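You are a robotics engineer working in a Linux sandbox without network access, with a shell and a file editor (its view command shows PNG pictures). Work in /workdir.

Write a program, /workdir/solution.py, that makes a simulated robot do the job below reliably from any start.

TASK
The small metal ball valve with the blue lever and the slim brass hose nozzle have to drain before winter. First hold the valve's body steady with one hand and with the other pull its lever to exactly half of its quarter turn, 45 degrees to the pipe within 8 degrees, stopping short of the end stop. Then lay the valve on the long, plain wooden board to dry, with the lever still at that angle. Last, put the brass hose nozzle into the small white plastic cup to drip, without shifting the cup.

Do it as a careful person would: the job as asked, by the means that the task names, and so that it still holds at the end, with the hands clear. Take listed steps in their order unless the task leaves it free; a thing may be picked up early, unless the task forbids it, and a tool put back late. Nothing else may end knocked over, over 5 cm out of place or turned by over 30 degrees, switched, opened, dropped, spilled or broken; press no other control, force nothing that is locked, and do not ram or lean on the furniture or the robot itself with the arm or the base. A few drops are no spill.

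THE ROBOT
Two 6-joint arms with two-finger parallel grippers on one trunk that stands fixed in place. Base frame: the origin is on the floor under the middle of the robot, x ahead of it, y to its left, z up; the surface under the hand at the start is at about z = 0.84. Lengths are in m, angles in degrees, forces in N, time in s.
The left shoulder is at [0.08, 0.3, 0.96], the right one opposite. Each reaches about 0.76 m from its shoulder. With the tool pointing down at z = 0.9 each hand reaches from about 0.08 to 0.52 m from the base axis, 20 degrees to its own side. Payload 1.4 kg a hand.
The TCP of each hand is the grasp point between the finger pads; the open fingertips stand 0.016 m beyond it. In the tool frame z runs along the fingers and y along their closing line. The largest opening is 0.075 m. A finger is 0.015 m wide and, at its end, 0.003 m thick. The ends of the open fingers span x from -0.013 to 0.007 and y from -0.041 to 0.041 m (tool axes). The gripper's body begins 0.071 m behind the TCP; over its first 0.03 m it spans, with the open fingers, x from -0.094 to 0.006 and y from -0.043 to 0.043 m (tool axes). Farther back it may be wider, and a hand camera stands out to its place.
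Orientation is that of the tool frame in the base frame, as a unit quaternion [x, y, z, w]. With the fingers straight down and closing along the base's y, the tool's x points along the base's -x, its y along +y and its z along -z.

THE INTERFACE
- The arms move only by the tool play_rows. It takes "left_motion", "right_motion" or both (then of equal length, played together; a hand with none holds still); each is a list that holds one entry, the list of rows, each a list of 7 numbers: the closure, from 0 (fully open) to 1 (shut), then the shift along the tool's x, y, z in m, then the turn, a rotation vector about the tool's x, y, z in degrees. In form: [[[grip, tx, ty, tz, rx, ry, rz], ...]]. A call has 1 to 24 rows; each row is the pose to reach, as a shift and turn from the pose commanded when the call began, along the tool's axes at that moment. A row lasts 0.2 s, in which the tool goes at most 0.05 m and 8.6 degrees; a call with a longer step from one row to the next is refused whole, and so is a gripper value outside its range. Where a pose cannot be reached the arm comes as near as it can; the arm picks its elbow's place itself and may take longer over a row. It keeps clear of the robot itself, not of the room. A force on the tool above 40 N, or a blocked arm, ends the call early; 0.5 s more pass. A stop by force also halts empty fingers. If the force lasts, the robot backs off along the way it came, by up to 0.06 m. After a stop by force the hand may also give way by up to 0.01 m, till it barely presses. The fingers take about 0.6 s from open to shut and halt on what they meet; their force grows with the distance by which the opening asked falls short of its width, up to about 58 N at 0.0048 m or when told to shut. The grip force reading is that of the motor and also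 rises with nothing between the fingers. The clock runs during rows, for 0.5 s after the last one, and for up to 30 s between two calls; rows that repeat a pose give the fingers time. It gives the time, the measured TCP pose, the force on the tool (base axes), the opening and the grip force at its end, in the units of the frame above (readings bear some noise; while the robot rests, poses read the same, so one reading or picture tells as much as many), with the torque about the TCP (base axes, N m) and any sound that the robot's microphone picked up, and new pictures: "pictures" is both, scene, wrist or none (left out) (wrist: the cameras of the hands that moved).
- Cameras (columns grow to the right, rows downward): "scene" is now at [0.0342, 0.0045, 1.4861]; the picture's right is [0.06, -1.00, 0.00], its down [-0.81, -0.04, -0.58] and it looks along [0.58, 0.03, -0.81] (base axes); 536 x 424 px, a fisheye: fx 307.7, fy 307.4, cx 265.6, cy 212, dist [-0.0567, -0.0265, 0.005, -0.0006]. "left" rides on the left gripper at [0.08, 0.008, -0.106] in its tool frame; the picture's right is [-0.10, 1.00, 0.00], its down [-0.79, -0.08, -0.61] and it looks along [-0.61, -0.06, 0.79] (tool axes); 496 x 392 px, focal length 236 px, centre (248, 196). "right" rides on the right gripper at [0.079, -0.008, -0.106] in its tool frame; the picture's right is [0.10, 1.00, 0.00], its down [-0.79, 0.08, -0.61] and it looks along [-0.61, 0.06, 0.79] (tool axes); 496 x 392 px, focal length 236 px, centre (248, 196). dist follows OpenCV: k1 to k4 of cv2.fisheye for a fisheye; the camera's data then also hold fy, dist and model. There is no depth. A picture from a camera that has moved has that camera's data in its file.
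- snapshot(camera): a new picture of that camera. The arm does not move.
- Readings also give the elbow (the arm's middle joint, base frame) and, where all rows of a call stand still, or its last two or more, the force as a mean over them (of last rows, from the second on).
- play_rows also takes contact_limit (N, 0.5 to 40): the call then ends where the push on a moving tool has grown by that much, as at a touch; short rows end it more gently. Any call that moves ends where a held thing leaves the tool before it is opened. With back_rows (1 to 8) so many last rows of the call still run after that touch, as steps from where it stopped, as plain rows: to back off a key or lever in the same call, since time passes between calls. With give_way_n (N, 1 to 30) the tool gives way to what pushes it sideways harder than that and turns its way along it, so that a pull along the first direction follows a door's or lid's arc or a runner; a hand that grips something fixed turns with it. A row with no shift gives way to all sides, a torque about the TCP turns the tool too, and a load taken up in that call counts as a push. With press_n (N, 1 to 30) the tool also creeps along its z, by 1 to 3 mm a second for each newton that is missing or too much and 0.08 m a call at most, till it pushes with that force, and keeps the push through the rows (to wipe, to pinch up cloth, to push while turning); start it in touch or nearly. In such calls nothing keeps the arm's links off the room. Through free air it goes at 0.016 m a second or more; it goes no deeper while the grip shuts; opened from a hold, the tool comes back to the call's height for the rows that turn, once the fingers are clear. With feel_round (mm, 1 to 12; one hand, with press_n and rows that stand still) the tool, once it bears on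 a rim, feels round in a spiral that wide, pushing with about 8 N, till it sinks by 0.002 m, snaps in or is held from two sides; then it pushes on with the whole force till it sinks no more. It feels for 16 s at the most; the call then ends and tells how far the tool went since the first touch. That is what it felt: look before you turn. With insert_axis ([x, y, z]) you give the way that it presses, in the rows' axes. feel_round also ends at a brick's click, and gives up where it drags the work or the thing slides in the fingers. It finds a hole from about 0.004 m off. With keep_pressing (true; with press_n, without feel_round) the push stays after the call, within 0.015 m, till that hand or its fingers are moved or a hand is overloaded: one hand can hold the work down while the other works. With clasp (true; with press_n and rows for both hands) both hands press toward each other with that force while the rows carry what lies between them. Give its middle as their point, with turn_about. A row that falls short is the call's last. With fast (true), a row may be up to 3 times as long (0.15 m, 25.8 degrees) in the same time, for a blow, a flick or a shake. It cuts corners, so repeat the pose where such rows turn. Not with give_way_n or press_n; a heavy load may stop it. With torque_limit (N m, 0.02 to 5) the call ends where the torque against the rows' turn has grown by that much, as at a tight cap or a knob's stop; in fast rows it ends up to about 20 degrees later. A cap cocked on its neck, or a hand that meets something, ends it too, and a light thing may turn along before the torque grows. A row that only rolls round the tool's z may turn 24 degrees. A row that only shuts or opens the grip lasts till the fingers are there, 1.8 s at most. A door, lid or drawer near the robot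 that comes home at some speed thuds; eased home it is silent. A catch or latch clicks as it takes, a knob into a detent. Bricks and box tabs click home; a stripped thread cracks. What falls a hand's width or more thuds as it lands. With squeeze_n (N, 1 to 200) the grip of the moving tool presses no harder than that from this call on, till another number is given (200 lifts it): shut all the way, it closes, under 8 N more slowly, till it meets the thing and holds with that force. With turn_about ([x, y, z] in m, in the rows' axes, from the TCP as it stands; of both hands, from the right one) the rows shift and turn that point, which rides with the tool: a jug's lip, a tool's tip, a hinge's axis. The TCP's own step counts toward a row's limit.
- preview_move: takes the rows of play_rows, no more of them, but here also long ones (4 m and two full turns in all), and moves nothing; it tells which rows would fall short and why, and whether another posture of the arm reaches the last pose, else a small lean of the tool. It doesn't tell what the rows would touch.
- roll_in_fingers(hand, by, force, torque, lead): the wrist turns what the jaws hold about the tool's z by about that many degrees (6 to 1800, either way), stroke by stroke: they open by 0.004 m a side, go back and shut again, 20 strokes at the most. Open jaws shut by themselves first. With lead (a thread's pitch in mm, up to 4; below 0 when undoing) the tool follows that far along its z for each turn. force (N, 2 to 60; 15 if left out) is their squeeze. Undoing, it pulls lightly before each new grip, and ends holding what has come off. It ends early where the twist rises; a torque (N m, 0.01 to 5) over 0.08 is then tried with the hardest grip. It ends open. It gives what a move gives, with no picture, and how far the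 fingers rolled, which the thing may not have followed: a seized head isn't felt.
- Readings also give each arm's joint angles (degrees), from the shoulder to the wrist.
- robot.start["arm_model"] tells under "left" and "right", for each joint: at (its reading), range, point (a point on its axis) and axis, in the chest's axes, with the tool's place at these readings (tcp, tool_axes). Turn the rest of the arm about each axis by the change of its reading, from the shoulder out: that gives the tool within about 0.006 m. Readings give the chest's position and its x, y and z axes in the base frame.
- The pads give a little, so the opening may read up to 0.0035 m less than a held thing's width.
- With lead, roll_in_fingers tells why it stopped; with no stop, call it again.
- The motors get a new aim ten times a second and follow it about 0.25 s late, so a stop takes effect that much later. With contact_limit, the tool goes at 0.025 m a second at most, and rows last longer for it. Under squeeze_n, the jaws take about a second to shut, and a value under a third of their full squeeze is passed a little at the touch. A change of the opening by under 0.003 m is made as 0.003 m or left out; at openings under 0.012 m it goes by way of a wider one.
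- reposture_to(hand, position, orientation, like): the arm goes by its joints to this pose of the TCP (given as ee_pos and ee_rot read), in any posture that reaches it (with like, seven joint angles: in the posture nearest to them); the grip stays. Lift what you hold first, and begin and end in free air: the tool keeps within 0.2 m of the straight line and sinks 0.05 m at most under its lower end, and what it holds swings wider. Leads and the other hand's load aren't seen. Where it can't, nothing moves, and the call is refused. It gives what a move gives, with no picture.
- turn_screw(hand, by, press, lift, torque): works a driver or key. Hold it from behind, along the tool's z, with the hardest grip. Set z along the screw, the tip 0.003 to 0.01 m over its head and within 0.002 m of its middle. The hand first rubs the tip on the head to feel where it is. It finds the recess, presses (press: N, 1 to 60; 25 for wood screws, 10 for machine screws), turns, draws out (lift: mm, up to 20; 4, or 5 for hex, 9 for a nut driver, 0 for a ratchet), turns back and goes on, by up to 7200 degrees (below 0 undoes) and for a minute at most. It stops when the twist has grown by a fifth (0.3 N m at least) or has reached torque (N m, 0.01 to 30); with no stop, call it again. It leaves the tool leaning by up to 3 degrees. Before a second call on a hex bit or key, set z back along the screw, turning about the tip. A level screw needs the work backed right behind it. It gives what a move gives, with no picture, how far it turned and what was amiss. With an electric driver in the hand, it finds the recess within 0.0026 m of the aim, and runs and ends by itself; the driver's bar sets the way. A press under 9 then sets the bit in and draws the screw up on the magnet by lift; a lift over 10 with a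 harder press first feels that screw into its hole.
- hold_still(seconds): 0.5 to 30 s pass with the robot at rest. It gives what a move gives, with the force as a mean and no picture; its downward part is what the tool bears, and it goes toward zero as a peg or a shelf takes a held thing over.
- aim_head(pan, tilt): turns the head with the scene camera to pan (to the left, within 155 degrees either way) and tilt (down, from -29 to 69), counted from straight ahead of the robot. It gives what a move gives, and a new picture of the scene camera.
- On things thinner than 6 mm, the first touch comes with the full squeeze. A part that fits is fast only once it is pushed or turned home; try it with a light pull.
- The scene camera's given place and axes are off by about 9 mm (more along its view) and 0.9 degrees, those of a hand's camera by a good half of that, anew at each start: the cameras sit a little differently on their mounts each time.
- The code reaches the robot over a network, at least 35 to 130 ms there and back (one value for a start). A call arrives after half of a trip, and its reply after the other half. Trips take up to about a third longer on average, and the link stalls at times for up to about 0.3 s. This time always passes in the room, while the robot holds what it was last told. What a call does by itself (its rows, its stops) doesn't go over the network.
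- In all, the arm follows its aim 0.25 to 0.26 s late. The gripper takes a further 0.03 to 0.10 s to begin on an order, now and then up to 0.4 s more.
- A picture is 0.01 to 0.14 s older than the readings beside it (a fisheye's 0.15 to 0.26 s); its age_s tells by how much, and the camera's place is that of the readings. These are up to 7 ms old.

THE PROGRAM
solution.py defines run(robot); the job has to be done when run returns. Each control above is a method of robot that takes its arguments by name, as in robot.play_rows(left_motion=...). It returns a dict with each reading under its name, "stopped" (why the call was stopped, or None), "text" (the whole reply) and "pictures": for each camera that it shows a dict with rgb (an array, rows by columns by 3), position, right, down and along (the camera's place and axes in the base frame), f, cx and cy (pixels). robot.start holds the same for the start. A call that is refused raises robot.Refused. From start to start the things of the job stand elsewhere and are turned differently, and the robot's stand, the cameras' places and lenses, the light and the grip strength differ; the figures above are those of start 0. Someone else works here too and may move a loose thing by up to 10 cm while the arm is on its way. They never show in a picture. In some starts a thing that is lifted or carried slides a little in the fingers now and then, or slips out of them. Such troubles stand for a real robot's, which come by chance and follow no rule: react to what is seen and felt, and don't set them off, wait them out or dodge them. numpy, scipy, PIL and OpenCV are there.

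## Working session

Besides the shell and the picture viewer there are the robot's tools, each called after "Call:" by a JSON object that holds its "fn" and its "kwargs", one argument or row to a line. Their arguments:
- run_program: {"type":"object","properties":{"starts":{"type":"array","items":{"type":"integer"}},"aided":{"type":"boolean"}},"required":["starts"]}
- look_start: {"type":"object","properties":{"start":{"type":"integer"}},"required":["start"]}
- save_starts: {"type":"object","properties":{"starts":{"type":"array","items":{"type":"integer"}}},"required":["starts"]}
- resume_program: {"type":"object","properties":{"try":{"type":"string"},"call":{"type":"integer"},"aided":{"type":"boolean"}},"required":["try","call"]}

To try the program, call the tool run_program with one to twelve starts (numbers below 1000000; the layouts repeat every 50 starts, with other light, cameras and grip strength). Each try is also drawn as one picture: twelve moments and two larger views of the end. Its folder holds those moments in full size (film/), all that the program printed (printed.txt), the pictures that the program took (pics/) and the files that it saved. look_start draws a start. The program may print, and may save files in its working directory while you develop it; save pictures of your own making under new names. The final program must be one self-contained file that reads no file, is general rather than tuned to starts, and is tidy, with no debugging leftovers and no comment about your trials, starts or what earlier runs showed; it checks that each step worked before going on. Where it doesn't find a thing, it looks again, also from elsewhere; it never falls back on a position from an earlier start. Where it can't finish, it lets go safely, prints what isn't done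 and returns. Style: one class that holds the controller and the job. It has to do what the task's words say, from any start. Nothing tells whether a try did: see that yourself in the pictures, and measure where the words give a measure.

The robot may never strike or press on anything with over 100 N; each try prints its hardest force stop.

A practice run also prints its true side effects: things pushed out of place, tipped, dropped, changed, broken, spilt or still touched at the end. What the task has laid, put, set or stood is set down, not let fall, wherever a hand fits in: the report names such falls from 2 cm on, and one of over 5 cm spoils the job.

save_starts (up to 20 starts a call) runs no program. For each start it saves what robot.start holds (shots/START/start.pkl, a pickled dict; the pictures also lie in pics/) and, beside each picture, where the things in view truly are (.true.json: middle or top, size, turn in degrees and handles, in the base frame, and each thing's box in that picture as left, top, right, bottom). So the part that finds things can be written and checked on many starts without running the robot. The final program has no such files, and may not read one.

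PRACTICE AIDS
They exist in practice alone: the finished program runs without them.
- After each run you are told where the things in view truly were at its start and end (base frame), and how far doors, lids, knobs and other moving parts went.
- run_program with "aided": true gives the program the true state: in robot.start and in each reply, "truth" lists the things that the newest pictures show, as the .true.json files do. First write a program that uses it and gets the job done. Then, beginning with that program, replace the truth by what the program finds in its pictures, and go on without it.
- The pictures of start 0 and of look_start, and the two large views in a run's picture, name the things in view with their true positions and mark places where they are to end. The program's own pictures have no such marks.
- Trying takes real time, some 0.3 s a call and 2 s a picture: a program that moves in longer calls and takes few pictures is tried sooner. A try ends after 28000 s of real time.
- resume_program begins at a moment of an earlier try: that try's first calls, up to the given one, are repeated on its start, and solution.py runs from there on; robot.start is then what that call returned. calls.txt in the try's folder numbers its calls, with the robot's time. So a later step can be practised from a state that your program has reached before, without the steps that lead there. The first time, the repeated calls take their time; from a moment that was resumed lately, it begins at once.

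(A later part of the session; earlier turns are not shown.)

```bash
cd /workdir && cat src/d_arm.py dev/dbg.py dev/edit.py dev/sum.py dev/fits.py
```

```text
# ---------------------------------------------------------------- arm and hand

LIMITS = np.array([[-140, 140], [-88, 118], [2, 175], [-88, 88], [-88, 88], [-118, 118]])
UPPER_ARM, FOREARM, WRIST, CRANK = 0.264, 0.2522, 0.074, 13.75
FLANGE = np.array([0.044, 0, 0.1663])
FINGERTIPS = np.array([[0.0049, -0.0396, 0.016], [0.0049, 0.0396, 0.016]])
WIDEST = 0.075


def shoulder(hand):
    return np.array([0.06, 0.3 * SIDE[hand], 0.96])


def joints_for(hand, poses):
    """Joint angles for tool poses, and the reach that is left over."""
    x, z = poses[..., :3, 0], poses[..., :3, 2]
    wrist = apply(poses, -FLANGE) - shoulder(hand)
    azimuth = np.radians(bearing(wrist))
    out = np.stack([np.cos(azimuth), np.sin(azimuth), 0 * azimuth], -1)
    swing = np.arcsin((z * np.cross([0, 0, 1], out)).sum(-1).clip(-1, 1))
    pitch = np.arctan2((z * out).sum(-1), z[..., 2]) % (2 * np.pi)
    ahead = norm(wrist[..., :2], axis=-1) - 0.02 - WRIST * np.sin(pitch)
    above = wrist[..., 2] - WRIST * np.cos(pitch)
    span = np.hypot(ahead, above)
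    bend = np.arccos(((span ** 2 - UPPER_ARM ** 2 - FOREARM ** 2) / (2 * UPPER_ARM * FOREARM)).clip(-1, 1))
    lift = np.arctan2(ahead, above) - np.arctan2(FOREARM * np.sin(bend), UPPER_ARM + FOREARM * np.cos(bend))
    elbow = bend + np.radians(CRANK)
    unrolled = out * np.cos(pitch)[..., None] - np.sin(pitch)[..., None] * [0, 0, 1]
    roll = np.arctan2((x * np.cross(z, unrolled)).sum(-1), (x * unrolled).sum(-1))
    angles = np.stack([azimuth, lift, elbow, pitch - lift - elbow, swing, roll], -1)
    return np.degrees(angles), UPPER_ARM + FOREARM - span


def poses_for(hand, angles):
    azimuth, lift, elbow, nod, swing, roll = angles.T
    return (frame(shoulder(hand)) @ turn("z", azimuth) @ shift(x=0.02) @ turn("y", lift) @ shift(z=UPPER_ARM)
            @ turn("y", elbow - CRANK) @ shift(z=FOREARM) @ turn("y", nod + CRANK) @ shift(z=WRIST)
            @ turn("x", -swing) @ turn("z", roll) @ frame(FLANGE))


def eased(hand, pose):
    """A pose near this one at which the arm is neither stretched nor at the end of a joint."""
    inward = (shoulder(hand) - apply(pose, -FLANGE)) * [1, 1, 0]
    pose = frame(inward / norm(inward) * 1.2 * max(0, 0.008 - joints_for(hand, pose)[1])) @ pose
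    angles = joints_for(hand, pose[None])[0].clip(LIMITS[:, 0] + 7, LIMITS[:, 1] - 7)
    return poses_for(hand, angles)[0]


def hand_parts(opening):
    """Points all over the hand (tool frame): both fingers, the body, the wrist and the camera."""
    finger = np.array([[x, 500 * opening + y, 16 - back]
                       for back in np.linspace(0, 87, 7) for y in (0, 3 + 0.22 * back)
                       for x in np.linspace(-10 - 0.95 * back, 7, 2 + int(back / 20))])
    body = block(np.linspace(-94, 6, 6), np.linspace(-52, 52, 6), (-75, -105))
    wrist = lathe(*((z, 38) for z in range(-250, -120, 30)), sides=10) - [44, 0, 0]
    camera = np.vstack([block((70, 85, 100), (-22, 0, 22), (-128, -97)), block((25, 48), (-10, 10), (-112,))])
    return [part / 1000 for part in (finger, finger * [1, -1, 1], body, wrist, camera)]


def standoff(grasp, back):
    """The hand drawn back from a grasp, and a little up."""
    return shift(z=0.3 * back) @ grasp @ shift(z=-back)


def distance_to(name, pose, points):
    """Distance of points from a box or cylinder around a thing."""
    model = shape(name)
    half = model["corners"].max(0) - model["middle"]
    x, y, z = np.moveaxis(abs(apply(inv(pose), points) - model["middle"]), -1, 0)
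    sides = [np.hypot(x, y) - half[0]] if name in ROUND else [x - half[0], y - half[1]]
    beyond = np.stack([*sides, z - half[2]])
    return norm(beyond.clip(0), axis=0) + beyond.max(0).clip(None, 0)


def strain(room):
    """Cost that is 0 with a full margin (room 1) and grows steeply as the margin runs out."""
    return (1 - room).clip(0) ** 2 + 10 * (0.15 - room).clip(0)


def camera_offset(picture, camera):
    """How far a hand's camera sits from its given place, judged by the dark tips of the open fingers.

    None where they do not stand out against a bright ground.
    """
    across = []
    for u, v in project(picture, apply(inv(camera), FINGERTIPS)).round().astype(int):
        patch = picture["lab"][v - 22:v + 45, u - 40:u + 41, 0]
        ground = np.median(patch[:10])
        patch = cv2.resize(patch, None, fx=4, fy=4, interpolation=cv2.INTER_CUBIC)
        dark, _ = ndimage.label(patch < ground / 2 + 7.5)
        rows, columns = np.nonzero(dark == np.bincount(dark[-8:].ravel(), minlength=2)[1:].argmax() + 1)
        if ground < 55 or not len(rows) or rows.min() < 8:
            return None
        apex = columns[rows < rows.min() + 8].mean() + 0.5
        right, down = apex / 4 + u - 40 - picture["cx"], rows.min() / 4 + v - 22 - picture["cy"]
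        ray = camera[:3, :3] @ [right, down, picture["f"]]
        across.append(np.eye(3) - np.outer(ray, ray) / (ray @ ray))
    place = np.linalg.solve(sum(across), sum(a @ tip for a, tip in zip(across, FINGERTIPS)))
    offset = place - camera[:3, 3]
    return offset if norm(offset) < 0.02 and norm(across[0] @ (FINGERTIPS[0] - place)) < 0.0015 else None


# ======== development logging ========
import pickle, time, traceback
_STACK = []; _LOG = open('log.txt', 'w'); _REC = []; _depth = [0]; _JOB = []
def _p(*a): print('  ' * _depth[0] + ' '.join(map(str, a)), file=_LOG, flush=True)
def _s(x):
    if isinstance(x, np.ndarray) and x.shape == (4, 4):
        return '[%d %d %d|%d %d %d]' % (*np.round(x[:3, 3] * 1000), *np.round(Rotation.from_matrix(x[:3, :3]).as_euler('ZYX', degrees=True)))
    if isinstance(x, np.ndarray): return str(np.round(x, 3).tolist()) if x.size < 8 else 'arr'
    if isinstance(x, dict): return '{}'
    if isinstance(x, SimpleNamespace): return '<%s %s c%.2f o%d %s %s>' % (x.name, x.hand, x.cost, x.opening * 1000, 'D' if x.direct else '-', _s(x.pose))
    if isinstance(x, (tuple, list)): return '(' + ' '.join(map(_s, x)) + ')'
    if isinstance(x, float): return '%.3f' % x
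    return str(x)
def _wrap(name, quiet=False):
    f = getattr(Job, name, None)
    if f is None: return
    def g(self, *a, **k):
        _JOB[:] = [self]
        if not quiet: _p('>', name, *map(_s, a), 't=%.0f' % self.reading['t'], '#%d' % _N[0]); _depth[0] += 1
        _STACK.append(name)
        try: r = f(self, *a, **k)
        except Exception as e:
            if not getattr(e, '_told', 0): _p('! %s: %r' % ('/'.join(_STACK), e)); e._told = 1
            raise
        finally:
            _STACK.pop()
            if not quiet: _depth[0] -= 1
        if name in ('settle', 'travel'):
            _p(name, a[0][0], _s(a[1]), 'miss', np.round((self.pose(a[0]) - a[1])[:3, 3] * 1000).astype(int).tolist(), 'clear %d' % (1000 * self.clearance(a[0], self.pose(a[0]), self.width(a[0]))), '#%d' % _N[0], 'F', np.round(self.reading[a[0] + '_wrist_force']).astype(int).tolist())
        elif name == 'grip': _p('grip', a[0][0], self.width(a[0]), self.reading[a[0] + '_gripper_force'])
        elif name == 'calibrate': _p('mount', *[np.round(m * 1000, 1) for m in self.mount_error.values()])
        elif name == 'check_hold': _p('hold', _s(inv(self.load.hold)), self.width(self.load.hand))
        elif name == 'read_lever': _p('lever', self.lever)
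        elif name == 'survey': _p(*[n + _s(t) for n, t in self.things.items()])
        elif name == 'relocate': _p('head_error', _s(self.head_error), _s(self.things[a[0]]))
        elif name == 'choose_grasp':
            if not _busy[0]: _p(name, _s(r))
        elif r is not None: _p('=', name, _s(r))
        return r
    setattr(Job, name, g)
_busy = [0]; _N = [0]
def _mute(name):
    f = getattr(Job, name, None)
    if f is None: return
    def g(self, *a, **k):
        _busy[0] += 1
        try: return f(self, *a, **k)
        finally: _busy[0] -= 1
    setattr(Job, name, g)
for _n in 'choose_spot choose_rest choose_nudge'.split(): _mute(_n)
for _n in 'survey inspect pick take nudge set_down lower set_lever pull_lever lay_valve drain_valve drain_nozzle stand_nozzle present_valve recover confirm_cup nozzle_in_cup reposture'.split(): _wrap(_n)
for _n in 'calibrate relocate find find_cup settle travel grip check_hold read_lever choose_grasp choose_spot choose_rest choose_posture choose_nudge'.split(): _wrap(_n, True)
_search = search
def search(picture, model, poses, *a, **k):
    score, pose = _search(picture, model, poses, *a, **k)
    _REC.append(dict(pic={k: v for k, v in picture.items() if k not in ('lab', 'slopes', 'colour', 'free', 'tints', 'brass')}, free=picture['free'].astype(bool), name=model['name'],
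                     lever=_JOB[0].lever if _JOB else 0, where=list(_STACK), poses=poses if len(poses) < 40 else None, args=a, pose=pose, score=score, truth=_TRUTH[0]))
    mid = model['middle']; near = min(poses, key=lambda T: norm(apply(T, mid) - apply(pose, mid)) + norm(T[:3, :3] - pose[:3, :3]) / 20)
    _p('fit%d' % (len(_REC) - 1), model['name'], '%.2f' % score, _s(pose), 'd', np.round((apply(pose, mid) - apply(poses[len(poses) // 2] if len(poses) < 40 else near, mid)) * 1000).astype(int).tolist())
    return score, pose
class _Robot:
    def __init__(self, robot): self._r = robot; self.start = robot.start; self.Refused = robot.Refused; self._seen = {}
    def __getattr__(self, name):
        def call(**k):
            r = getattr(self._r, name)(**k); _N[0] += 1
            for l in r['text'].split('\n'):
                if 'short' in l or 'sound' in l.lower() or 'heard' in l: _p('~', l[:150])
            if r.get('stopped'): _p('~ STOP', r['stopped'])
            if name == 'play_rows' and _depth[0] and _TRACE[0]:
                h = 'left' if 'left_motion' in k else 'right'; _p('.', np.round(np.array(r[h + '_ee_pos']) * 1000, 1).tolist())
            if name == 'snapshot': _TRUTH[0] = r.get('truth')
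            for t in r.get('truth', []):
                n = t['name']
                if n in ('ball valve', 'ball valve lever', 'hose nozzle', 'mixing cup', 'oak shelf board'):
                    v = t['now'] if 'now' in t else (t['centre'], t['yaw'], t['tilt'])
                    if self._seen.get(n) != v: _p('   TRUE', n, v); self._seen[n] = v
            return r
        return call
_TRACE = [0]; _TRUTH = [None]
_lower = Job.lower
def _lower2(self, *a, **k):
    _TRACE[0] = 1
    try: return _lower(self, *a, **k)
    finally: _TRACE[0] = 0
Job.lower = _lower2
_run = run
def run(robot):
    try: _run(_Robot(robot))
    except Exception: _p(traceback.format_exc()[-700:]); print(traceback.format_exc()[-300:])
    finally: pickle.dump(_REC, open('rec.pkl', 'wb'))
import re
def sub(path, old, new, count=1):
    p='/workdir/src/'+path; s=open(p).read()
    assert old in s, old[:60]
    open(p,'w').write(s.replace(old,new,count))
def method(name, text, path='e_job.py', indent='    '):
    """replace a whole def"""
    p='/workdir/src/'+path; s=open(p).read()
    m=re.search(r'^%sdef %s\(.*?(?=^\n*%s(def |# ---|@)|^\n*(def |class |# ---)|\Z)'%(indent,name,indent), s, re.S|re.M)
    assert m, name
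    open(p,'w').write(s[:m.start()]+text.strip('\n')+'\n'+s[m.end():] if text else s[:m.start()]+s[m.end():].lstrip('\n'))
# python3 dev/sum.py 020 -> one block per try
import sys,glob,re,ast,numpy as np
for pat in sys.argv[1:]:
  for d in sorted(glob.glob(f'/workdir/runs/{pat}*')):
    L=open(d+'/log.txt').read().split('\n'); T={}; T0={}; ev=[]; low=None; sc={}; cur='ball valve'; before='?'
    def add(e):
        if not ev or ev[-1]!=e: ev.append(e)
    for i,l in enumerate(L):
        s=l.strip(); m=re.match(r'TRUE (.*?) ([\(\-\d].*)',s)
        if m:
            n=m[1]; v=ast.literal_eval(m[2]); T[n]=v; T0.setdefault(n,v)
        elif s.startswith('> lower'): low=1
        elif s.startswith('grip') and low: low=None; add('rel(%s)'%before)
        elif s.startswith('!'): low=None; add('\n   !%d '%(i+1)+re.sub(r'drain_\w+/|RuntimeError|[()\']','',s[2:])[:100]+'\n  ')
        elif s.startswith('~'): add('~'+re.sub(r'; short.*|\(1 is.*','',re.sub(r'.*\(row \d+: ','',s))[:28])
        elif s.startswith('lever'): add('L%s/%s'%(s.split()[1],T.get('ball valve lever')))
        elif s.startswith('> take'): g=s.split(); add('take:%s,%s,%s,%s,%s'%(g[2][1],g[3][0],g[4],g[5],g[6])); cur='ball valve' if 'valve' in g[2] else 'hose nozzle'
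        elif s.startswith('hold'): g=re.findall(r'-?[\d.]+',s); add('h[%s %s %s|%s w%.0f]'%(g[0],g[1],g[2],g[4],float(g[6])*1000))
        elif s.startswith('> nudge'): add('NUDGE')
        elif s.startswith('> repost'): add('HOP')
        if low and s.startswith('.'):
            v=T.get(cur); before='z%s t%s'%(v[0][2],v[2]) if v else '?'
    cup=np.hypot(*(np.array(T['mixing cup'][0])-T0['mixing cup'][0])[:2])*1000 if 'mixing cup' in T else -1
    P=open(d+'/printed.txt').read().strip()
    print(d.split('/')[-1],P[:8],'cup %.0f'%cup); print('  ',' '.join(ev)[:1500])
# python3 dev/fits.py run idx... -> overlay montage
import sys,pickle,glob; sys.path.insert(0,'/workdir')
for f in ('a_head','b_shapes','c_vision'): exec(open(f'/workdir/src/{f}.py').read())
def load(run): return pickle.load(open(glob.glob(f'/workdir/runs/*{run}*')[0]+'/rec.pkl','rb'))
def pic(r):
    p=prepare(r['pic']); p['pose']=r['pic']['pose']; p['free']=r['free'].astype(np.float32); return p
def tile(r,label,pose=None,W=380,H=380):
    p=pic(r); M=shape(r['name'],r['lever'] if r['name']=='valve' else 0); T=inv(p['pose'])@(r['pose'] if pose is None else pose)
    u=outline(p,M,T)[1]; c=(u.min(0)+u.max(0))/2; k=min(5,W/max(60,1.5*np.ptp(u,axis=0).max())); k=max(k,.8)
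    c=c.clip([W/k/3,H/k/3],[p['rgb'].shape[1]-W/k/3,p['rgb'].shape[0]-H/k/3])
    A=np.array([[k,0,W/2-k*c[0]],[0,k,H/2-k*c[1]]]); rgb=p['rgb'].copy(); rgb[...,1][~r['free']]//=2; rgb[...,1][~r['free']]+=40
    im=cv2.warpAffine(rgb,A,(W,H),flags=cv2.INTER_CUBIC)
    for q in u*k+A[:,2]: cv2.circle(im,(int(q[0]*16),int(q[1]*16)),16,(255,0,255),-1,cv2.LINE_AA,4)
    cv2.putText(im,label,(3,15),0,.5,(255,0,0),1,16); return im[...,::-1]
def sheet(t,cols=4):
    cols=min(cols,len(t)); t+=[t[0]*0]*(-len(t)%cols); cv2.imwrite('/workdir/pics/m.png',np.vstack([np.hstack(t[i:i+cols]) for i in range(0,len(t),cols)]))
if __name__=='__main__':
    t=[]
    for a in sys.argv[1:]:
        if '_' in a: R=load(a); run=a
        else: t.append(tile(R[int(a)],f"{run} {a} {R[int(a)]['score']:.2f}"))
    sheet(t)
```

```bash
cd /workdir && python3 dev/sum.py 047_start566 047_start587 047_start551 047_start534 | cut -c1-600; diff dev/src_v8/e_job.py src/e_job.py; diff dev/src_v8/c_vision.py src/c_vision.py
```

```text
047_start566 Not done cup 0
   take:v,r,c3.01,o75,- h[29 0 21|36 w26] h[26 0 21|43 w26] rel(z0.865 t10) take:v,r,c0.71,o75,D ~~ STOP stopped in row 7 (rig 
   !98 pick/take: the valve slipped
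   take:v,r,c0.06,o75,D h[-29 0 16|38 w26] L-4/0.0 L43/44.2 h[-30 0 17|40 w26] rel(z0.884 t10) take:n,r,c0.83,o75,D ~the arm is stretched ~~ STOP stopped in row 7 (rig 
   !246 pick/take: the nozzle slipped
   ~~ STOP stopped in row 8 (rig 
   !252 recover: a move was stopped: stopped in row 8 right hand: the arm was blocked; the commanded pose is
   take:n,r,c3.54,o52,- 
   !295 pick/take: the hand does not get to the nozzle
   take:n,r,c3.64,o75,- ~the arm can't take that pose h[-9 1 26|-56 w27] ~~ STOP stopped in row 11 (ri 
   !353 travel: a move was stopped: stopped in row 11 right hand: the arm was blocked hand on something outs
   ~~ STOP stopped in row 9 (rig 
   !371 travel: a move was stopped: stopped in row 9 right hand: the arm was blocked; the commanded pose is 
   ~the arm can't take that pose HOP rel(z0.898 t94) ~~ STOP stopped in row 9 (rig 
   !392 recover: a move was stopped: stopped in row 9 right hand: the arm was blocked; the commanded pose is
   take:n,r,c3.96,o75,- ~the arm can't take that pose 
   !431 pick/take: the nozzle is not where it was
   take:n,r,c4.62,o75,- 
   !474 pick/take: the hand does not get to the nozzle
   ~~ STOP stopped in row 16 (ri 
   !478 recover/travel: a move was stopped: stopped in row 16 right hand: the arm was blocked; the commanded
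   take:n,r,c4.07,o75,- h[-1 0 5
047_start587 Not done cup 7
   take:v,r,c3.00,o75,- h[29 0 22|39 w26] ~~ STOP stopped in row 5 (rig 
   !47 travel: the valve slipped
   take:v,r,c5.48,o52,- 
   !95 pick/take: the fingers missed the valve
   take:v,r,c7.13,o52,- ~the arm can't take that pose 
   !152 pick/take: the hand does not get to the valve
   take:v,r,c8.09,o75,- h[31 -8 12|-19 w26] rel(z0.856 t99) take:v,r,c10.91,o75,- h[-31 -8 12|-8 w26] rel(z0.856 t100) take:v,r,c9.69,o52,- h[-31 -10 23|15 w26] rel(z0.866 t26) take:v,r,c0.00,o75,D h[-31 0 23|40 w26] L0/0.0 L44/44.4 h[-29 0 22|48 w26] rel(z0.884 t6) take:n,r,c1.37,o40,D ~~ STOP stopped in row 7 (rig 
   !493 pick/take: the nozzle slipped
   take:n,r,c8.80,o40,- ~the arm is stretched ~~ STOP stopped in row 7 (rig 
   !549 pick/take: the nozzle slipped
   take:n,l,c25.83,o52,- 
   !584 pick/take: the nozzle is not where it was
   take:n,l,c14.27,o40,- h[-8 4 8|36 w29] ~~ STOP stopped in row 5 (lef 
   !640 travel: the nozzle slipped
   take:n,l,c12.13,o40,- h[-11 5 11|23 w27] h[-11 5 9|24 w27] 
   !710 set_down: the nozzle does not come to rest
   h[-11 5 9|22 w27] 
   !739 set_down: the nozzle does not come to rest
   rel(z0.852 t96) take:n,l,c17.64,o52,- h[-6 3 6|38 w29] h[-7 3 6|21 w29] 
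   !843 set_down: the nozzle does not come to rest
   
   !856 choose_spot: there is no place for the nozzle
   rel(z0.852 t100)
047_start551 Not done cup 751
   take:v,r,c0.00,o75,D h[-29 0 23|40 w26] L1/0.0 L43/44.6 h[-29 0 23|50 w26] rel(z0.883 t1) take:n,r,c4.35,o75,D h[-1 -2 56|70 w18] h[-1 -1 57|69 w18] rel(z0.915 t12) 
   !200 drain_nozzle: the nozzle is not in the cup
   take:n,l,c4.79,o75,D 
   !227 pick/take: the nozzle is not where it was
   
   !249 pick/relocate: the nozzle is not where it was
   take:n,l,c6.26,o75,D 
   !290 pick/take: the nozzle is not where it was
   take:n,l,c7.29,o75,D 
   !317 pick/take/relocate: the nozzle is not where it was
   
   !344 pick/find: the nozzle is not where it was
   take:n,l,c9.33,o52,D 
   !397 pick/take: the hand does not get to the nozzle
   ~~ heard: thud, thud take:n,r,c0.08,o75,D h[2 1 65|53 w16] 
   !483 stand_nozzle/find_cup: the cup is not where it was
   rel(z0.884 t6)
047_start534 Done. cup 3
   take:v,r,c3.00,o75,- h[33 0 17|38 w26] h[29 -1 17|43 w26] rel(z0.862 t0) take:v,r,c0.19,o75,D h[-31 0 20|28 w26] L2/0.0 L44/44.3 h[-29 -1 19|43 w26] rel(z0.884 t5) take:n,l,c1.43,o75,D 
   !198 pick/take/relocate: the nozzle is not where it was
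   take:n,l,c1.52,o75,D h[0 1 68|42 w16] h[1 0 70|42 w15] rel(z0.887 t3)
21a22
>         self.last_error = np.zeros(3)                  # the newest measure of that, believed or not
254c255,256
<         places = [self.middle(name, pose) for pose in (self.things[name], former) if pose is not None]
---
>         spotted = self.things[name]
>         places = [self.middle(name, pose) for pose in (spotted, former) if pose is not None]
266c268,270
<                     best, self.things[name] = score, self.grounded(name, seen)
---
>                     best, found = score, self.grounded(name, seen)
>                     same = min(found[2, 2], spotted[2, 2]) > 0.9 and norm((found - spotted)[:3, 3]) < 0.025
>                     self.things[name] = frame((spotted if same else found)[:3, 3], found[:3, :3])
294c298,301
<         guesses = np.reshape(guesses, (-1, 4, 4))
---
>         guesses, model = np.reshape(guesses, (-1, 4, 4)), self.model(name)
>         if name == "nozzle" and not self.load:  # the cup may stand in front of it
>             to_cup = inv(self.things["cup"]) @ self.things[name]
>             model = dict(model, screens=[planes @ to_cup for planes in shape("cup")["planes"]])
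299c306
<         return search(picture, self.model(name), guesses, reach, spread, min(5 + len(guesses) // 5, 20), ray)
---
>         return search(picture, model, guesses, reach, spread, min(5 + len(guesses) // 5, 20), ray)
330c337,340
<         """Puts a thing's place right. A small correction goes for all that the head camera has placed."""
---
>         """Puts a thing's place right, and with an upright one all else that the head camera has placed.
> 
>         A large correction may mean that the thing was moved, so it has to come up twice.
>         """
332,334c342,347
<         change = (self.middle(name, pose) - self.middle(name, self.things[name])) * [1, 1, 0]
<         if norm(self.head_error - change) < 0.035 and pose[2, :3] @ self.things[name][2, :3] > 0.9:
<             self.head_error = self.head_error - change
---
>         if min(pose[2, 2], self.things[name][2, 2]) > 0.9:
>             change = (pose - self.things[name])[:3, 3] * [1, 1, 0]
>             earlier, self.last_error = self.last_error, self.head_error - change
>             if norm(self.last_error) > 0.035 and norm(self.last_error - earlier) > 0.025:
>                 raise RuntimeError(f"the {name} is not where it was")
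>             self.head_error = self.last_error
388c401,403
<         gaps = [distance_to(name, pose, points) for name, pose in self.things.items() if name not in skip]
---
>         sway = 0.07 * norm(cloud, axis=1)  # the hand is skewed from its reading; round things bear no touch
>         gaps = [distance_to(name, pose, points) - sway * (name in ROUND)
>                 for name, pose in self.things.items() if name not in skip]
574c589,592
<         """Pose in which the right hand holds the valve so that the left can work the lever."""
---
>         """Pose in which the right hand holds the valve so that the left can work the lever.
> 
>         It is low, and away from the other things and the table's near edge, in case the valve falls.
>         """
576a595
>         edge = apply(self.things["board"], shape("board")["corners"])[:, 0].min() - 0.02
582c601
<             room = np.min([norm(draws[:, :2] - self.things[name][:2, 3], axis=1) for name in ("nozzle", "cup")], 0)
---
>             rooms = [draws[:, 0] - edge, *(norm(draws[:, :2] - self.things[name][:2, 3], axis=1) for name in ROUND)]
585c604
<                     + strain(room / 0.15) + 4 * draws[:, 2] - 3 * draws[:, 0])
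---
>                     + 3 * strain(np.array(rooms) / 0.16).sum(0) + 6 * draws[:, 2] - 2 * draws[:, 0])
80a81,87
> def hidden(points, eye, planes):
>     """Whether the convex part within these planes stands between each point and the eye."""
>     height = points @ planes[:, :3].T + planes[:, 3] + 0.0003
>     rate = (eye - points) @ planes[:, :3].T + 1e-12
>     return np.where(rate < 0, -height / rate, 0).max(1) < np.where(rate >= 0, -height / rate, 1).min(1)
> 
> 
82c89,92
<     """Edge points that show at this pose (camera frame): place, pixel, outward normal, tinted, weight."""
---
>     """Edge points that show at this pose (camera frame): place, pixel, outward normal, tinted, weight.
> 
>     Points behind a part of another thing (the model's screens) weigh little.
>     """
89,94c99
<         points = model["points"][shown]
<         height = points @ planes[:, :3].T + planes[:, 3] + 0.0003
<         rate = (eye - points) @ planes[:, :3].T + 1e-12
<         enters = np.where(rate < 0, -height / rate, 0).max(1)
<         leaves = np.where(rate >= 0, -height / rate, 1).min(1)
<         shown = shown[enters >= leaves]
---
>         shown = shown[~hidden(model["points"][shown], eye, planes)]
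95a101,102
>     screened = np.any([hidden(points, eye, planes) for planes in model.get("screens", ())], axis=0)
>     weight = model["length"][shown] * np.where(tinted, 2.5, 1) * np.where(screened, 0.12, 1)
101c108
<     return points, pixels, normals, tinted, length * model["length"][shown] * np.where(tinted, 2.5, 1)
---
>     return points, pixels, normals, tinted, length * weight
```

```bash
cd /workdir && grep -n "drain_nozzle" runs/047_start566/log.txt | head -3; L=$(grep -n "> drain_nozzle" runs/047_start566/log.txt | head -1 | cut -d: -f1); sed -n "$L,+200p" runs/047_start566/log.txt | cut -c1-190
```

```text
208:> drain_nozzle t=198 #117
246:      ! drain_nozzle/pick/take: RuntimeError('the nozzle slipped')
256:> drain_nozzle t=243 #142
> drain_nozzle t=198 #117
  > nozzle_in_cup t=198 #117
    > survey cup t=198 #117
      fit36 cup 0.76 [600 84 839|0 0 0] d [10, 4, -1]
      fit37 cup 0.77 [600 84 839|-36 0 0] d [0, 0, -1]
    board[465 22 840|90 0 0] nozzle[638 -8 840|0 0 0] cup[600 84 840|-36 0 0] valve[466 83 860|91 0 0]
  = nozzle_in_cup False
  > survey nozzle cup t=204 #119
    fit38 nozzle 0.65 [638 -8 840|0 0 0] d [-32, 72, 0]
    fit39 cup 0.76 [600 84 839|0 0 0] d [10, 4, -1]
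    fit40 cup 0.77 [600 84 839|-60 0 0] d [0, 0, -1]
  board[465 22 840|90 0 0] nozzle[638 -8 840|0 0 0] cup[600 84 840|-60 0 0] valve[466 83 860|91 0 0]
  > pick nozzle t=206 #121
    choose_grasp <nozzle right c0.83 o75 D [0 0 63|-150 55 -180]>
    travel r [578 -43 977|-150 55 -180] miss [-2, -5, 0] clear 66 #122 F [-3, -3, 0]
    fit41 nozzle 0.52 [645 2 800|0 4 1] d [10, 9, -40]
    fit42 nozzle 0.46 [633 -6 813|0 2 4] d [-4, -1, -13]
    = find [645 2 800|0 4 1]
    head_error [-0.029, -0.002, 0.0] [648 1 840|0 0 0]
    choose_grasp <nozzle right c0.83 o75 D [0 0 63|-150 55 -180]>
    > take <nozzle right c0.83 o75 D [0 0 63|-150 55 -180]> [645 2 800|0 4 1] t=212 #123
      travel r [616 -20 908|-154 52 175] miss [0, 0, 1] clear 22 #124 F [-11, -5, 0]
      fit43 nozzle 0.54 [649 -3 811|0 7 0] d [7, -5, 11]
      head_error [-0.035, 0.003, 0.0] [655 -3 840|0 0 0]
      settle r [642 -14 890|-154 49 174] miss [1, 1, -1] clear 14 #127 F [0, 1, 1]
      fit44 nozzle 0.55 [649 -6 818|0 8 0] d [-1, -3, 7]
      head_error [-0.035, 0.006, 0.0] [654 -7 840|0 0 0]
      settle r [657 -7 881|-155 49 174] miss [-1, -1, -1] clear 7 #130 F [1, 2, 2]
      fit45 nozzle 0.54 [651 -6 821|0 8 0] d [3, 1, 3]
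      head_error [-0.037, 0.005, 0.0] [657 -6 840|0 0 0]
      settle r [660 -6 883|-155 48 174] miss [0, 0, -2] clear 9 #132 F [0, -1, 1]
         TRUE hose nozzle ([0.644, 0.0, 0.883], -67.0, 0)
      grip r 0.0202 6.6
         TRUE hose nozzle ([0.644, 0.0, 0.883], -66.0, 0)
      grip r 0.0193 49.9
      ~ right hand out of reach, approached as far as the arm can: row 7 (row 7: the arm is stretched; short by 0.006 m and 0.0 degrees)
      ~ STOP stopped in row 7 (right hand): the held thing left the tool; the commanded pose is now the measured one
         TRUE hose nozzle ([0.639, 0.0, 0.883], -67.0, 0)
      ! drain_nozzle/pick/take: RuntimeError('the nozzle slipped')
> recover t=229 #135
     TRUE hose nozzle ([0.634, 0.007, 0.885], -67.0, 12)
  grip r 0.0399 0.1
  ~ STOP stopped in row 8 (right hand): the arm was blocked; the commanded pose is now the measured one
     TRUE hose nozzle ([0.569, -0.025, 0.85], -9.0, 98)
  ! recover: RuntimeError('a move was stopped: stopped in row 8 (right hand): the arm was blocked; the commanded pose is now the measured one')
> recover t=234 #138
  grip r 0.0399 0.2
  travel r [330 -360 1030|180 10 180] miss [5, -1, 6] clear 178 #142 F [4, 0, 2]
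> drain_nozzle t=243 #142
  > nozzle_in_cup t=243 #142
    > survey cup t=243 #142
      fit46 cup 0.76 [619 87 839|0 0 0] d [29, 7, -1]
      fit47 cup 0.78 [619 86 839|-60 0 0] d [0, 0, -1]
    board[484 25 840|90 0 0] cup[619 87 840|-60 0 0] valve[485 86 860|91 0 0] nozzle[653 -8 840|0 0 0]
  = nozzle_in_cup False
  > survey nozzle cup t=244 #144
    fit48 nozzle 0.20 [509 -24 860|0 0 0] d [-1, -24, 0]
    fit49 nozzle 0.28 [625 -41 857|-15 82 179] d [-6, -31, 1]
    fit50 cup 0.77 [619 87 839|0 0 0] d [29, 7, -1]
    fit51 cup 0.78 [619 86 839|-60 0 0] d [0, 0, -1]
    fit52 nozzle 0.16 [461 111 840|0 0 0] d [-209, 271, 0]
    fit53 nozzle 0.20 [514 -26 860|0 0 0] d [4, -26, 0]
    > inspect nozzle [653 -8 840|0 0 0] t=252 #150
      travel r [541 -39 959|-56 -24 -158] miss [-5, -3, 1] clear 68 #152 F [-9, -9, -3]
      fit54 nozzle 0.62 [607 -55 842|-15 83 176] d [-19, -15, 0]
      travel r [330 -360 1030|180 10 180] miss [5, 1, -1] clear 171 #155 F [2, -1, 0]
    = inspect True
  board[484 25 840|90 0 0] cup[619 87 840|-60 0 0] valve[485 86 860|91 0 0] nozzle[606 -55 856|-12 82 180]
  > pick nozzle t=268 #155
    choose_grasp <nozzle right c3.48 o52 - [-9 1 24|-10 -63 -178]>
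    travel r [532 -51 956|163 35 170] miss [-1, -3, 6] clear 79 #156 F [-9, -7, -3]
    fit55 nozzle 0.45 [602 -44 835|-12 88 179] d [-5, 11, -17]
    fit56 nozzle 0.45 [588 -44 847|-17 86 175] d [-19, 11, -6]
    = find [602 -44 835|-12 88 179]
    head_error [-0.037, 0.005, 0.0] [601 -44 856|-11 82 180]
    choose_grasp <nozzle right c3.54 o52 - [-9 1 24|-10 -63 -178]>
    > take <nozzle right c3.54 o52 - [-9 1 24|-10 -63 -178]> [602 -44 835|-12 88 179] t=272 #157
      travel r [553 -41 902|164 29 171] miss [-1, 2, 1] clear 26 #158 F [-10, -6, -1]
      fit57 nozzle 0.40 [607 -44 839|179 90 10] d [5, -1, 6]
      head_error [-0.037, 0.005, 0.0] [607 -44 856|-11 82 -180]
      settle r [572 -42 871|164 26 171] miss [1, 0, -2] clear 7 #161 F [7, 4, 2]
      fit58 nozzle 0.42 [611 -43 842|172 89 3] d [4, 2, 4]
      head_error [-0.037, 0.005, 0.0] [611 -43 856|-11 82 -180]
      settle r [588 -40 852|164 25 171] miss [-1, 1, 1] clear -8 #163 F [6, 4, 2]
      fit59 nozzle 0.43 [608 -44 832|170 87 1] d [-4, -1, -9]
      head_error [-0.037, 0.005, 0.0] [607 -44 856|-11 82 180]
      settle r [585 -41 843|164 24 171] miss [31, 14, 59] clear 10 #169 F [-8, -4, 8]
      ! drain_nozzle/pick/take: RuntimeError('the hand does not get to the nozzle')
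> recover t=285 #169
  grip r 0.0519 0.1
     TRUE hose nozzle ([0.565, -0.029, 0.85], -6.0, 98)
  travel r [330 -360 1030|180 10 180] miss [0, 2, 4] clear 176 #174 F [0, 0, 0]
> drain_nozzle t=295 #174
  > nozzle_in_cup t=295 #174
    > survey cup t=295 #174
      fit60 cup 0.76 [619 87 839|0 0 0] d [29, 7, -1]
      fit61 cup 0.77 [618 87 839|-42 0 0] d [0, 1, -1]
    board[484 25 840|90 0 0] cup[618 87 840|-42 0 0] valve[485 86 860|91 0 0] nozzle[607 -44 856|-11 82 180]
  = nozzle_in_cup False
  > survey nozzle cup t=296 #176
    fit62 nozzle 0.17 [513 -29 860|0 0 0] d [3, -29, 0]
    fit63 nozzle 0.25 [622 -41 857|-15 82 174] d [-10, -35, 1]
    fit64 cup 0.75 [619 87 839|0 0 0] d [29, 7, -1]
    fit65 cup 0.76 [618 87 839|-12 0 0] d [0, 0, -1]
    fit66 nozzle 0.14 [759 -7 840|0 0 0] d [89, 153, 0]
    fit67 nozzle 0.17 [515 -31 861|0 0 0] d [5, -31, 1]
    > inspect nozzle [607 -44 856|-11 82 180] t=304 #182
      travel r [537 -42 959|-56 -24 -158] miss [-6, 1, 5] clear 72 #184 F [4, 2, 1]
      fit68 nozzle 0.63 [603 -57 839|-17 85 171] d [-19, -16, -1]
      travel r [330 -360 1030|180 10 180] miss [6, 1, 0] clear 172 #187 F [5, -1, 4]
    = inspect True
  board[484 25 840|90 0 0] cup[618 87 840|-12 0 0] valve[485 86 860|91 0 0] nozzle[603 -57 856|-8 82 180]
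  > pick nozzle t=319 #187
    choose_grasp <nozzle right c3.58 o75 - [-6 0 24|25 -60 149]>
    travel r [530 -59 953|-173 35 -180] miss [-2, -4, 5] clear 76 #188 F [-8, -6, -2]
    fit69 nozzle 0.45 [596 -46 837|-9 87 179] d [-7, 10, -15]
    fit70 nozzle 0.45 [596 -46 837|-21 87 167] d [-7, 10, -1]
    = find [596 -46 837|-9 87 179]
    head_error [-0.037, 0.005, 0.0] [596 -46 856|-8 82 180]
    choose_grasp <nozzle right c3.64 o75 - [-6 0 24|25 -60 149]>
    > take <nozzle right c3.64 o75 - [-6 0 24|25 -60 149]> [596 -46 837|-9 87 179] t=323 #189
      travel r [547 -47 899|-173 30 179] miss [0, 3, 1] clear 25 #190 F [-12, -7, -2]
      fit71 nozzle 0.42 [602 -47 838|-26 90 162] d [6, -1, 4]
      head_error [-0.037, 0.005, 0.0] [602 -46 856|-7 82 180]
      settle r [567 -46 866|-173 27 178] miss [0, -1, -4] clear 3 #194 F [-4, -1, 0]
      fit72 nozzle 0.43 [608 -46 841|-180 90 8] d [6, 0, 3]
      head_error [-0.037, 0.005, 0.0] [608 -46 856|-7 82 180]
      settle r [584 -43 847|-173 27 178] miss [-1, 0, 0] clear -11 #197 F [4, 3, 3]
      fit73 nozzle 0.42 [612 -44 843|-109 90 78] d [4, 2, 1]
      head_error [-0.037, 0.005, 0.0] [612 -44 856|-7 82 180]
      settle r [588 -41 849|-173 27 178] miss [1, 0, -2] clear -12 #199 F [6, 3, 3]
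         TRUE hose nozzle ([0.566, -0.036, 0.85], 4.0, 98)
      grip r 0.0281 5.1
         TRUE hose nozzle ([0.568, -0.034, 0.85], 7.0, 98)
      grip r 0.0273 51.1
      ~ right hand out of reach, approached as far as the arm can: row 6 (row 6: the arm can't take that pose from this posture; short by 0.008 m and 0.0 degr
         TRUE hose nozzle ([0.571, -0.032, 0.886], 13.0, 99)
         TRUE hose nozzle ([0.571, -0.032, 0.888], 13.0, 99)
      fit74 nozzle 0.45 [602 -49 827|-178 80 1] d [1, 3, -1]
      hold [-9 1 26|11 -56 167] 0.0273
  = choose_spot [516 -143 856|10 82 180]
  ~ STOP stopped in row 11 (right hand): the arm was blocked (hand on something outside); the commanded pose is now the measured one
     TRUE ball valve ([0.452, 0.093, 0.882], 81.0, 0)
     TRUE oak shelf board ([0.437, 0.033, 0.85], -101.0, 0)
     TRUE hose nozzle ([0.404, -0.166, 0.852], -7.0, 99)
  ! drain_nozzle/travel: RuntimeError('a move was stopped: stopped in row 11 (right hand): the arm was blocked (hand on something outside); the commanded pose is now the measured one')
> recover t=374 #205
     TRUE hose nozzle ([0.424, -0.157, 0.876], -3.0, 100)
     TRUE hose nozzle ([0.467, -0.139, 0.965], 6.0, 106)
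     TRUE hose nozzle ([0.485, -0.131, 1.01], 10.0, 110)
  settle r [509 -135 1000|-165 52 178] miss [1, 0, 1] clear 123 #208 F [0, 0, -6]
> drain_nozzle t=377 #208
  > survey nozzle cup t=377 #208
       TRUE hose nozzle ([0.566, -0.042, 0.987], 22.0, 96)
    travel r [568 -56 926|-174 29 178] miss [4, -2, 14] clear 62 #209 F [6, 3, 1]
       TRUE hose nozzle ([0.558, -0.046, 0.959], 16.0, 94)
       TRUE hose nozzle ([0.557, -0.046, 0.956], 15.0, 93)
    fit75 cup 0.78 [619 87 839|0 0 0] d [29, 7, -1]
    fit76 cup 0.79 [619 87 839|12 0 0] d [0, 1, -1]
  board[484 25 840|90 0 0] cup[619 87 840|12 0 0] valve[485 86 860|91 0 0]
  = choose_spot [516 -143 856|10 82 180]
  ~ STOP stopped in row 9 (right hand): the arm was blocked; the commanded pose is now the measured one
     TRUE hose nozzle ([0.428, -0.157, 0.867], -31.0, 95)
  ! drain_nozzle/travel: RuntimeError('a move was stopped: stopped in row 9 (right hand): the arm was blocked; the commanded pose is now the measured one')
> recover t=405 #212
     TRUE hose nozzle ([0.454, -0.146, 0.894], -9.0, 100)
     TRUE hose nozzle ([0.456, -0.145, 1.008], -6.0, 101)
  settle r [474 -150 1000|-163 39 -179] miss [2, 1, -3] clear 128 #214 F [0, 0, -4]
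  ~ right hand out of reach, approached as far as the arm can: row 11 (row 11: the arm can't take that pose from this posture; short by 0.008 m and 1.0 de
     TRUE hose nozzle ([0.585, -0.043, 0.981], 18.0, 99)
  > reposture right [575 -65 933|-172 30 178] t=411 #215
       TRUE hose nozzle ([0.558, -0.056, 0.972], 17.0, 98)
     TRUE hose nozzle ([0.577, -0.035, 0.931], 25.0, 96)
  travel r [594 -43 896|-174 29 178] miss [-12, -8, -14] clear 13 #217 F [-2, -2, 0]
  > lower [582 -50 846|0 0 0] t=414 #217
    . [593.1, -44.1, 889.9]
       TRUE hose nozzle ([0.562, -0.043, 0.898], 24.0, 94)
    . [586.0, -47.6, 883.6]
       TRUE hose nozzle ([0.557, -0.045, 0.899], 22.0, 93)
  = lower False
     TRUE hose nozzle ([0.514, -0.052, 0.85], 7.0, 98)
  grip r 0.0321 0.0
  grip r 0.051 0.1
  ~ STOP stopped in row 9 (right hand): the arm was blocked; the commanded pose is now the measured one
  ! recover: RuntimeError('a move was stopped: stopped in row 9 (right hand): the arm was blocked; the commanded pose is now the measured one')
> recover t=422 #222
  grip r 0.051 0.0
  travel r [330 -360 1030|180 10 180] miss [1, 0, 5] clear 177 #226 F [3, 0, 3]
> drain_nozzle t=431 #226
  > nozzle_in_cup t=431 #226
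    > survey cup t=431 #226
      fit77 cup 0.76 [619 87 839|0 0 0] d [30, 7, -1]
      fit78 cup 0.78 [619 87 839|42 0 0] d [0, 0, -1]
    board[484 25 840|90 0 0] cup[619 87 840|42 0 0] valve[485 86 860|91 0 0] nozzle[611 -46 856|1 82 180]
  = nozzle_in_cup False
  > survey nozzle cup t=432 #228
    fit79 nozzle 0.17 [756 -12 839|0 0 0] d [5, -12, -1]
    fit80 nozzle 0.23 [560 -47 876|15 82 -175] d [8, 25, 0]
    fit81 cup 0.76 [619 87 839|0 0 0] d [29, 7, -1]
    fit82 cup 0.78 [619 87 839|54 0 0] d [0, 0, -1]
    fit83 nozzle 0.13 [763 -5 839|0 0 0] d [93, 155, -1]
```

```bash
cd /workdir && ls runs/047_start566 runs/047_start566/film; sed -n 130,142p runs/047_start566/calls.txt | cut -c1-420; sed -n 160,170p runs/047_start566/calls.txt | cut -c1-300;  sed -n 200,214p runs/047_start566/calls.txt | cut -c1-300
```

```text
runs/047_start566:
calls.txt
film
film.png
log.txt
pics
printed.txt
rec.pkl
solution.py

runs/047_start566/film:
00_0s.png
01_198s.png
02_298s.png
03_439s.png
04_489s.png
05_543s.png
06_583s.png
07_692s.png
08_694s.png
09_815s.png
10_819s.png
11_882s.png
130 219.2 s play_rows
131 219.3 s snapshot
132 220.3 s play_rows
133 225.3 s play_rows
134 226.7 s play_rows
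135 228.7 s play_rows
136 229.8 s hold_still
137 231.5 s play_rows
138 234.3 s play_rows
139 235.4 s hold_still
140 236.8 s play_rows
141 238.9 s play_rows
142 242.9 s play_rows
160 275.4 s play_rows
161 276.2 s play_rows
162 276.3 s snapshot
163 277.7 s play_rows
164 277.8 s snapshot
165 279.1 s play_rows
166 280.8 s play_rows
167 281.8 s play_rows
168 282.9 s play_rows
169 284.6 s play_rows
170 285.7 s hold_still
200 333.2 s play_rows
201 337.6 s play_rows
202 339.0 s play_rows
203 340.8 s play_rows
204 340.8 s snapshot
205 374.1 s play_rows
206 375.2 s hold_still
207 376.6 s play_rows
208 377.4 s play_rows
209 379.7 s play_rows
210 381.0 s aim_head
211 381.1 s snapshot
212 404.9 s play_rows
213 406.0 s hold_still
214 408.2 s play_rows
```

View /workdir/runs/047_start566/film.png

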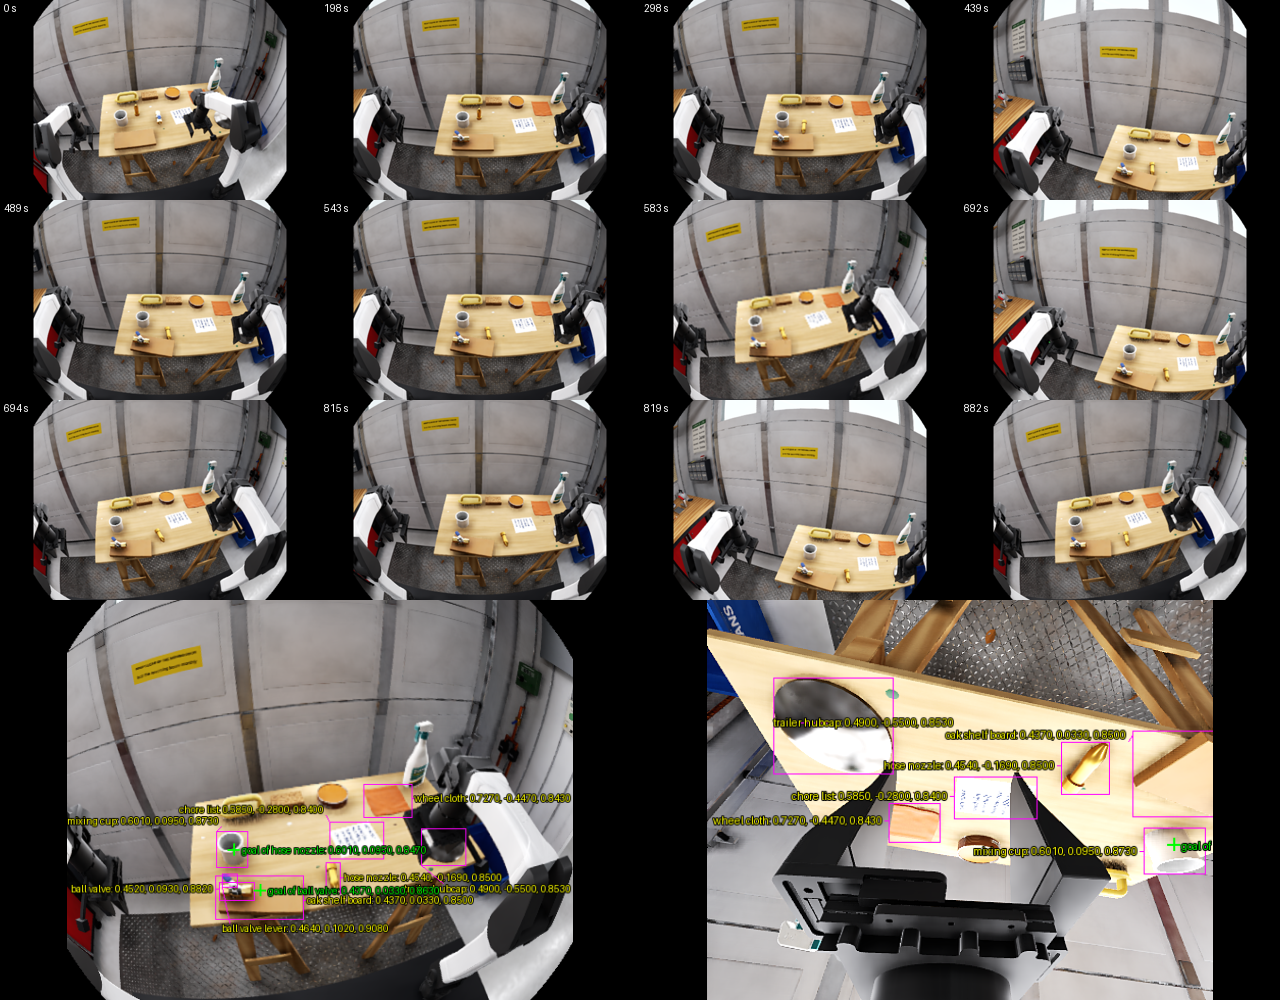

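```bash
cd /workdir && for d in runs/04[0-7]_*; do [ -f $d/log.txt ] || continue; b=$(grep -c "~ STOP.*blocked" $d/log.txt); s=$(grep -c "is stretched" $d/log.txt); p=$(grep -c "can't take that pose" $d/log.txt); [ $((b+s+p)) -gt 0 ] && echo "$d blocked=$b stretched=$s cant=$p $(head -c 12 $d/printed.txt)"; done; cat dev/cupstat.py
```

```text
runs/042_start163 blocked=0 stretched=1 cant=0 Not done: pu
runs/044_start201 blocked=0 stretched=1 cant=0 Done.
runs/047_start566 blocked=6 stretched=1 cant=3 Not done: pu
runs/047_start587 blocked=0 stretched=1 cant=5 Not done: pu
import re,glob,sys,numpy as np
for f in sorted(glob.glob('/workdir/runs/0[3-9]*/log.txt')):
    if f.split('/')[-2][:3]<sys.argv[1]: continue
    L=open(f).read().split('\n'); cup=noz=None
    for i,l in enumerate(L):
        m=re.search(r'TRUE mixing cup \(\[(.*?)\]',l)
        if m: cup=np.array(eval(m[1]))*1000
        if '= find_cup' not in l or cup is None: continue
        first=np.array(re.search(r'\[(.*?)\|',l)[1].split(),float); s1=float(L[i-1].split()[2])
        rest=L[i+1:i+60]; k=[n for n,x in enumerate(rest) if re.search(r'fit\d+ cup',x)]
        if not k: continue
        k=k[0]; s2=float(rest[k].split()[2]); d=np.array(eval(rest[k].split(' d ')[1]),float)
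        e=[n for n,x in enumerate(rest) if n>k and 'settle' in x]
        if not e: continue
        nz=[re.search(r'TRUE hose nozzle \(\[(.*?)\], (.*?), (.*?)\)',x) for x in rest[:e[0]]]; nz=[m for m in nz if m]
        if not nz: continue
        noz=np.array(eval(nz[-1][1]))*1000; miss=np.array(eval(re.search(r'miss (\[.*?\])',rest[e[0]])[1]))
        now=noz-miss-cup-[0,0,-33+91+42.5]
        used=s2>(.3 if f.split('/')[-2][:3]>'035' else .25)
        e1,e2=(now-d,now) if used else (now,now+d)
        hold=[x for x in rest[:k] if 'hold' in x][0].split('|')[1].split()[1]
        print(f.split('/')[-2],'cup',cup[:2].astype(int),'tilt',hold,'first %.2f'%s1,e1.round().astype(int),'%2.0f'%np.hypot(*e1[:2]),'second %.2f'%s2,e2.round().astype(int),'%2.0f'%np.hypot(*e2[:2]), '' if used else 'unused')
```

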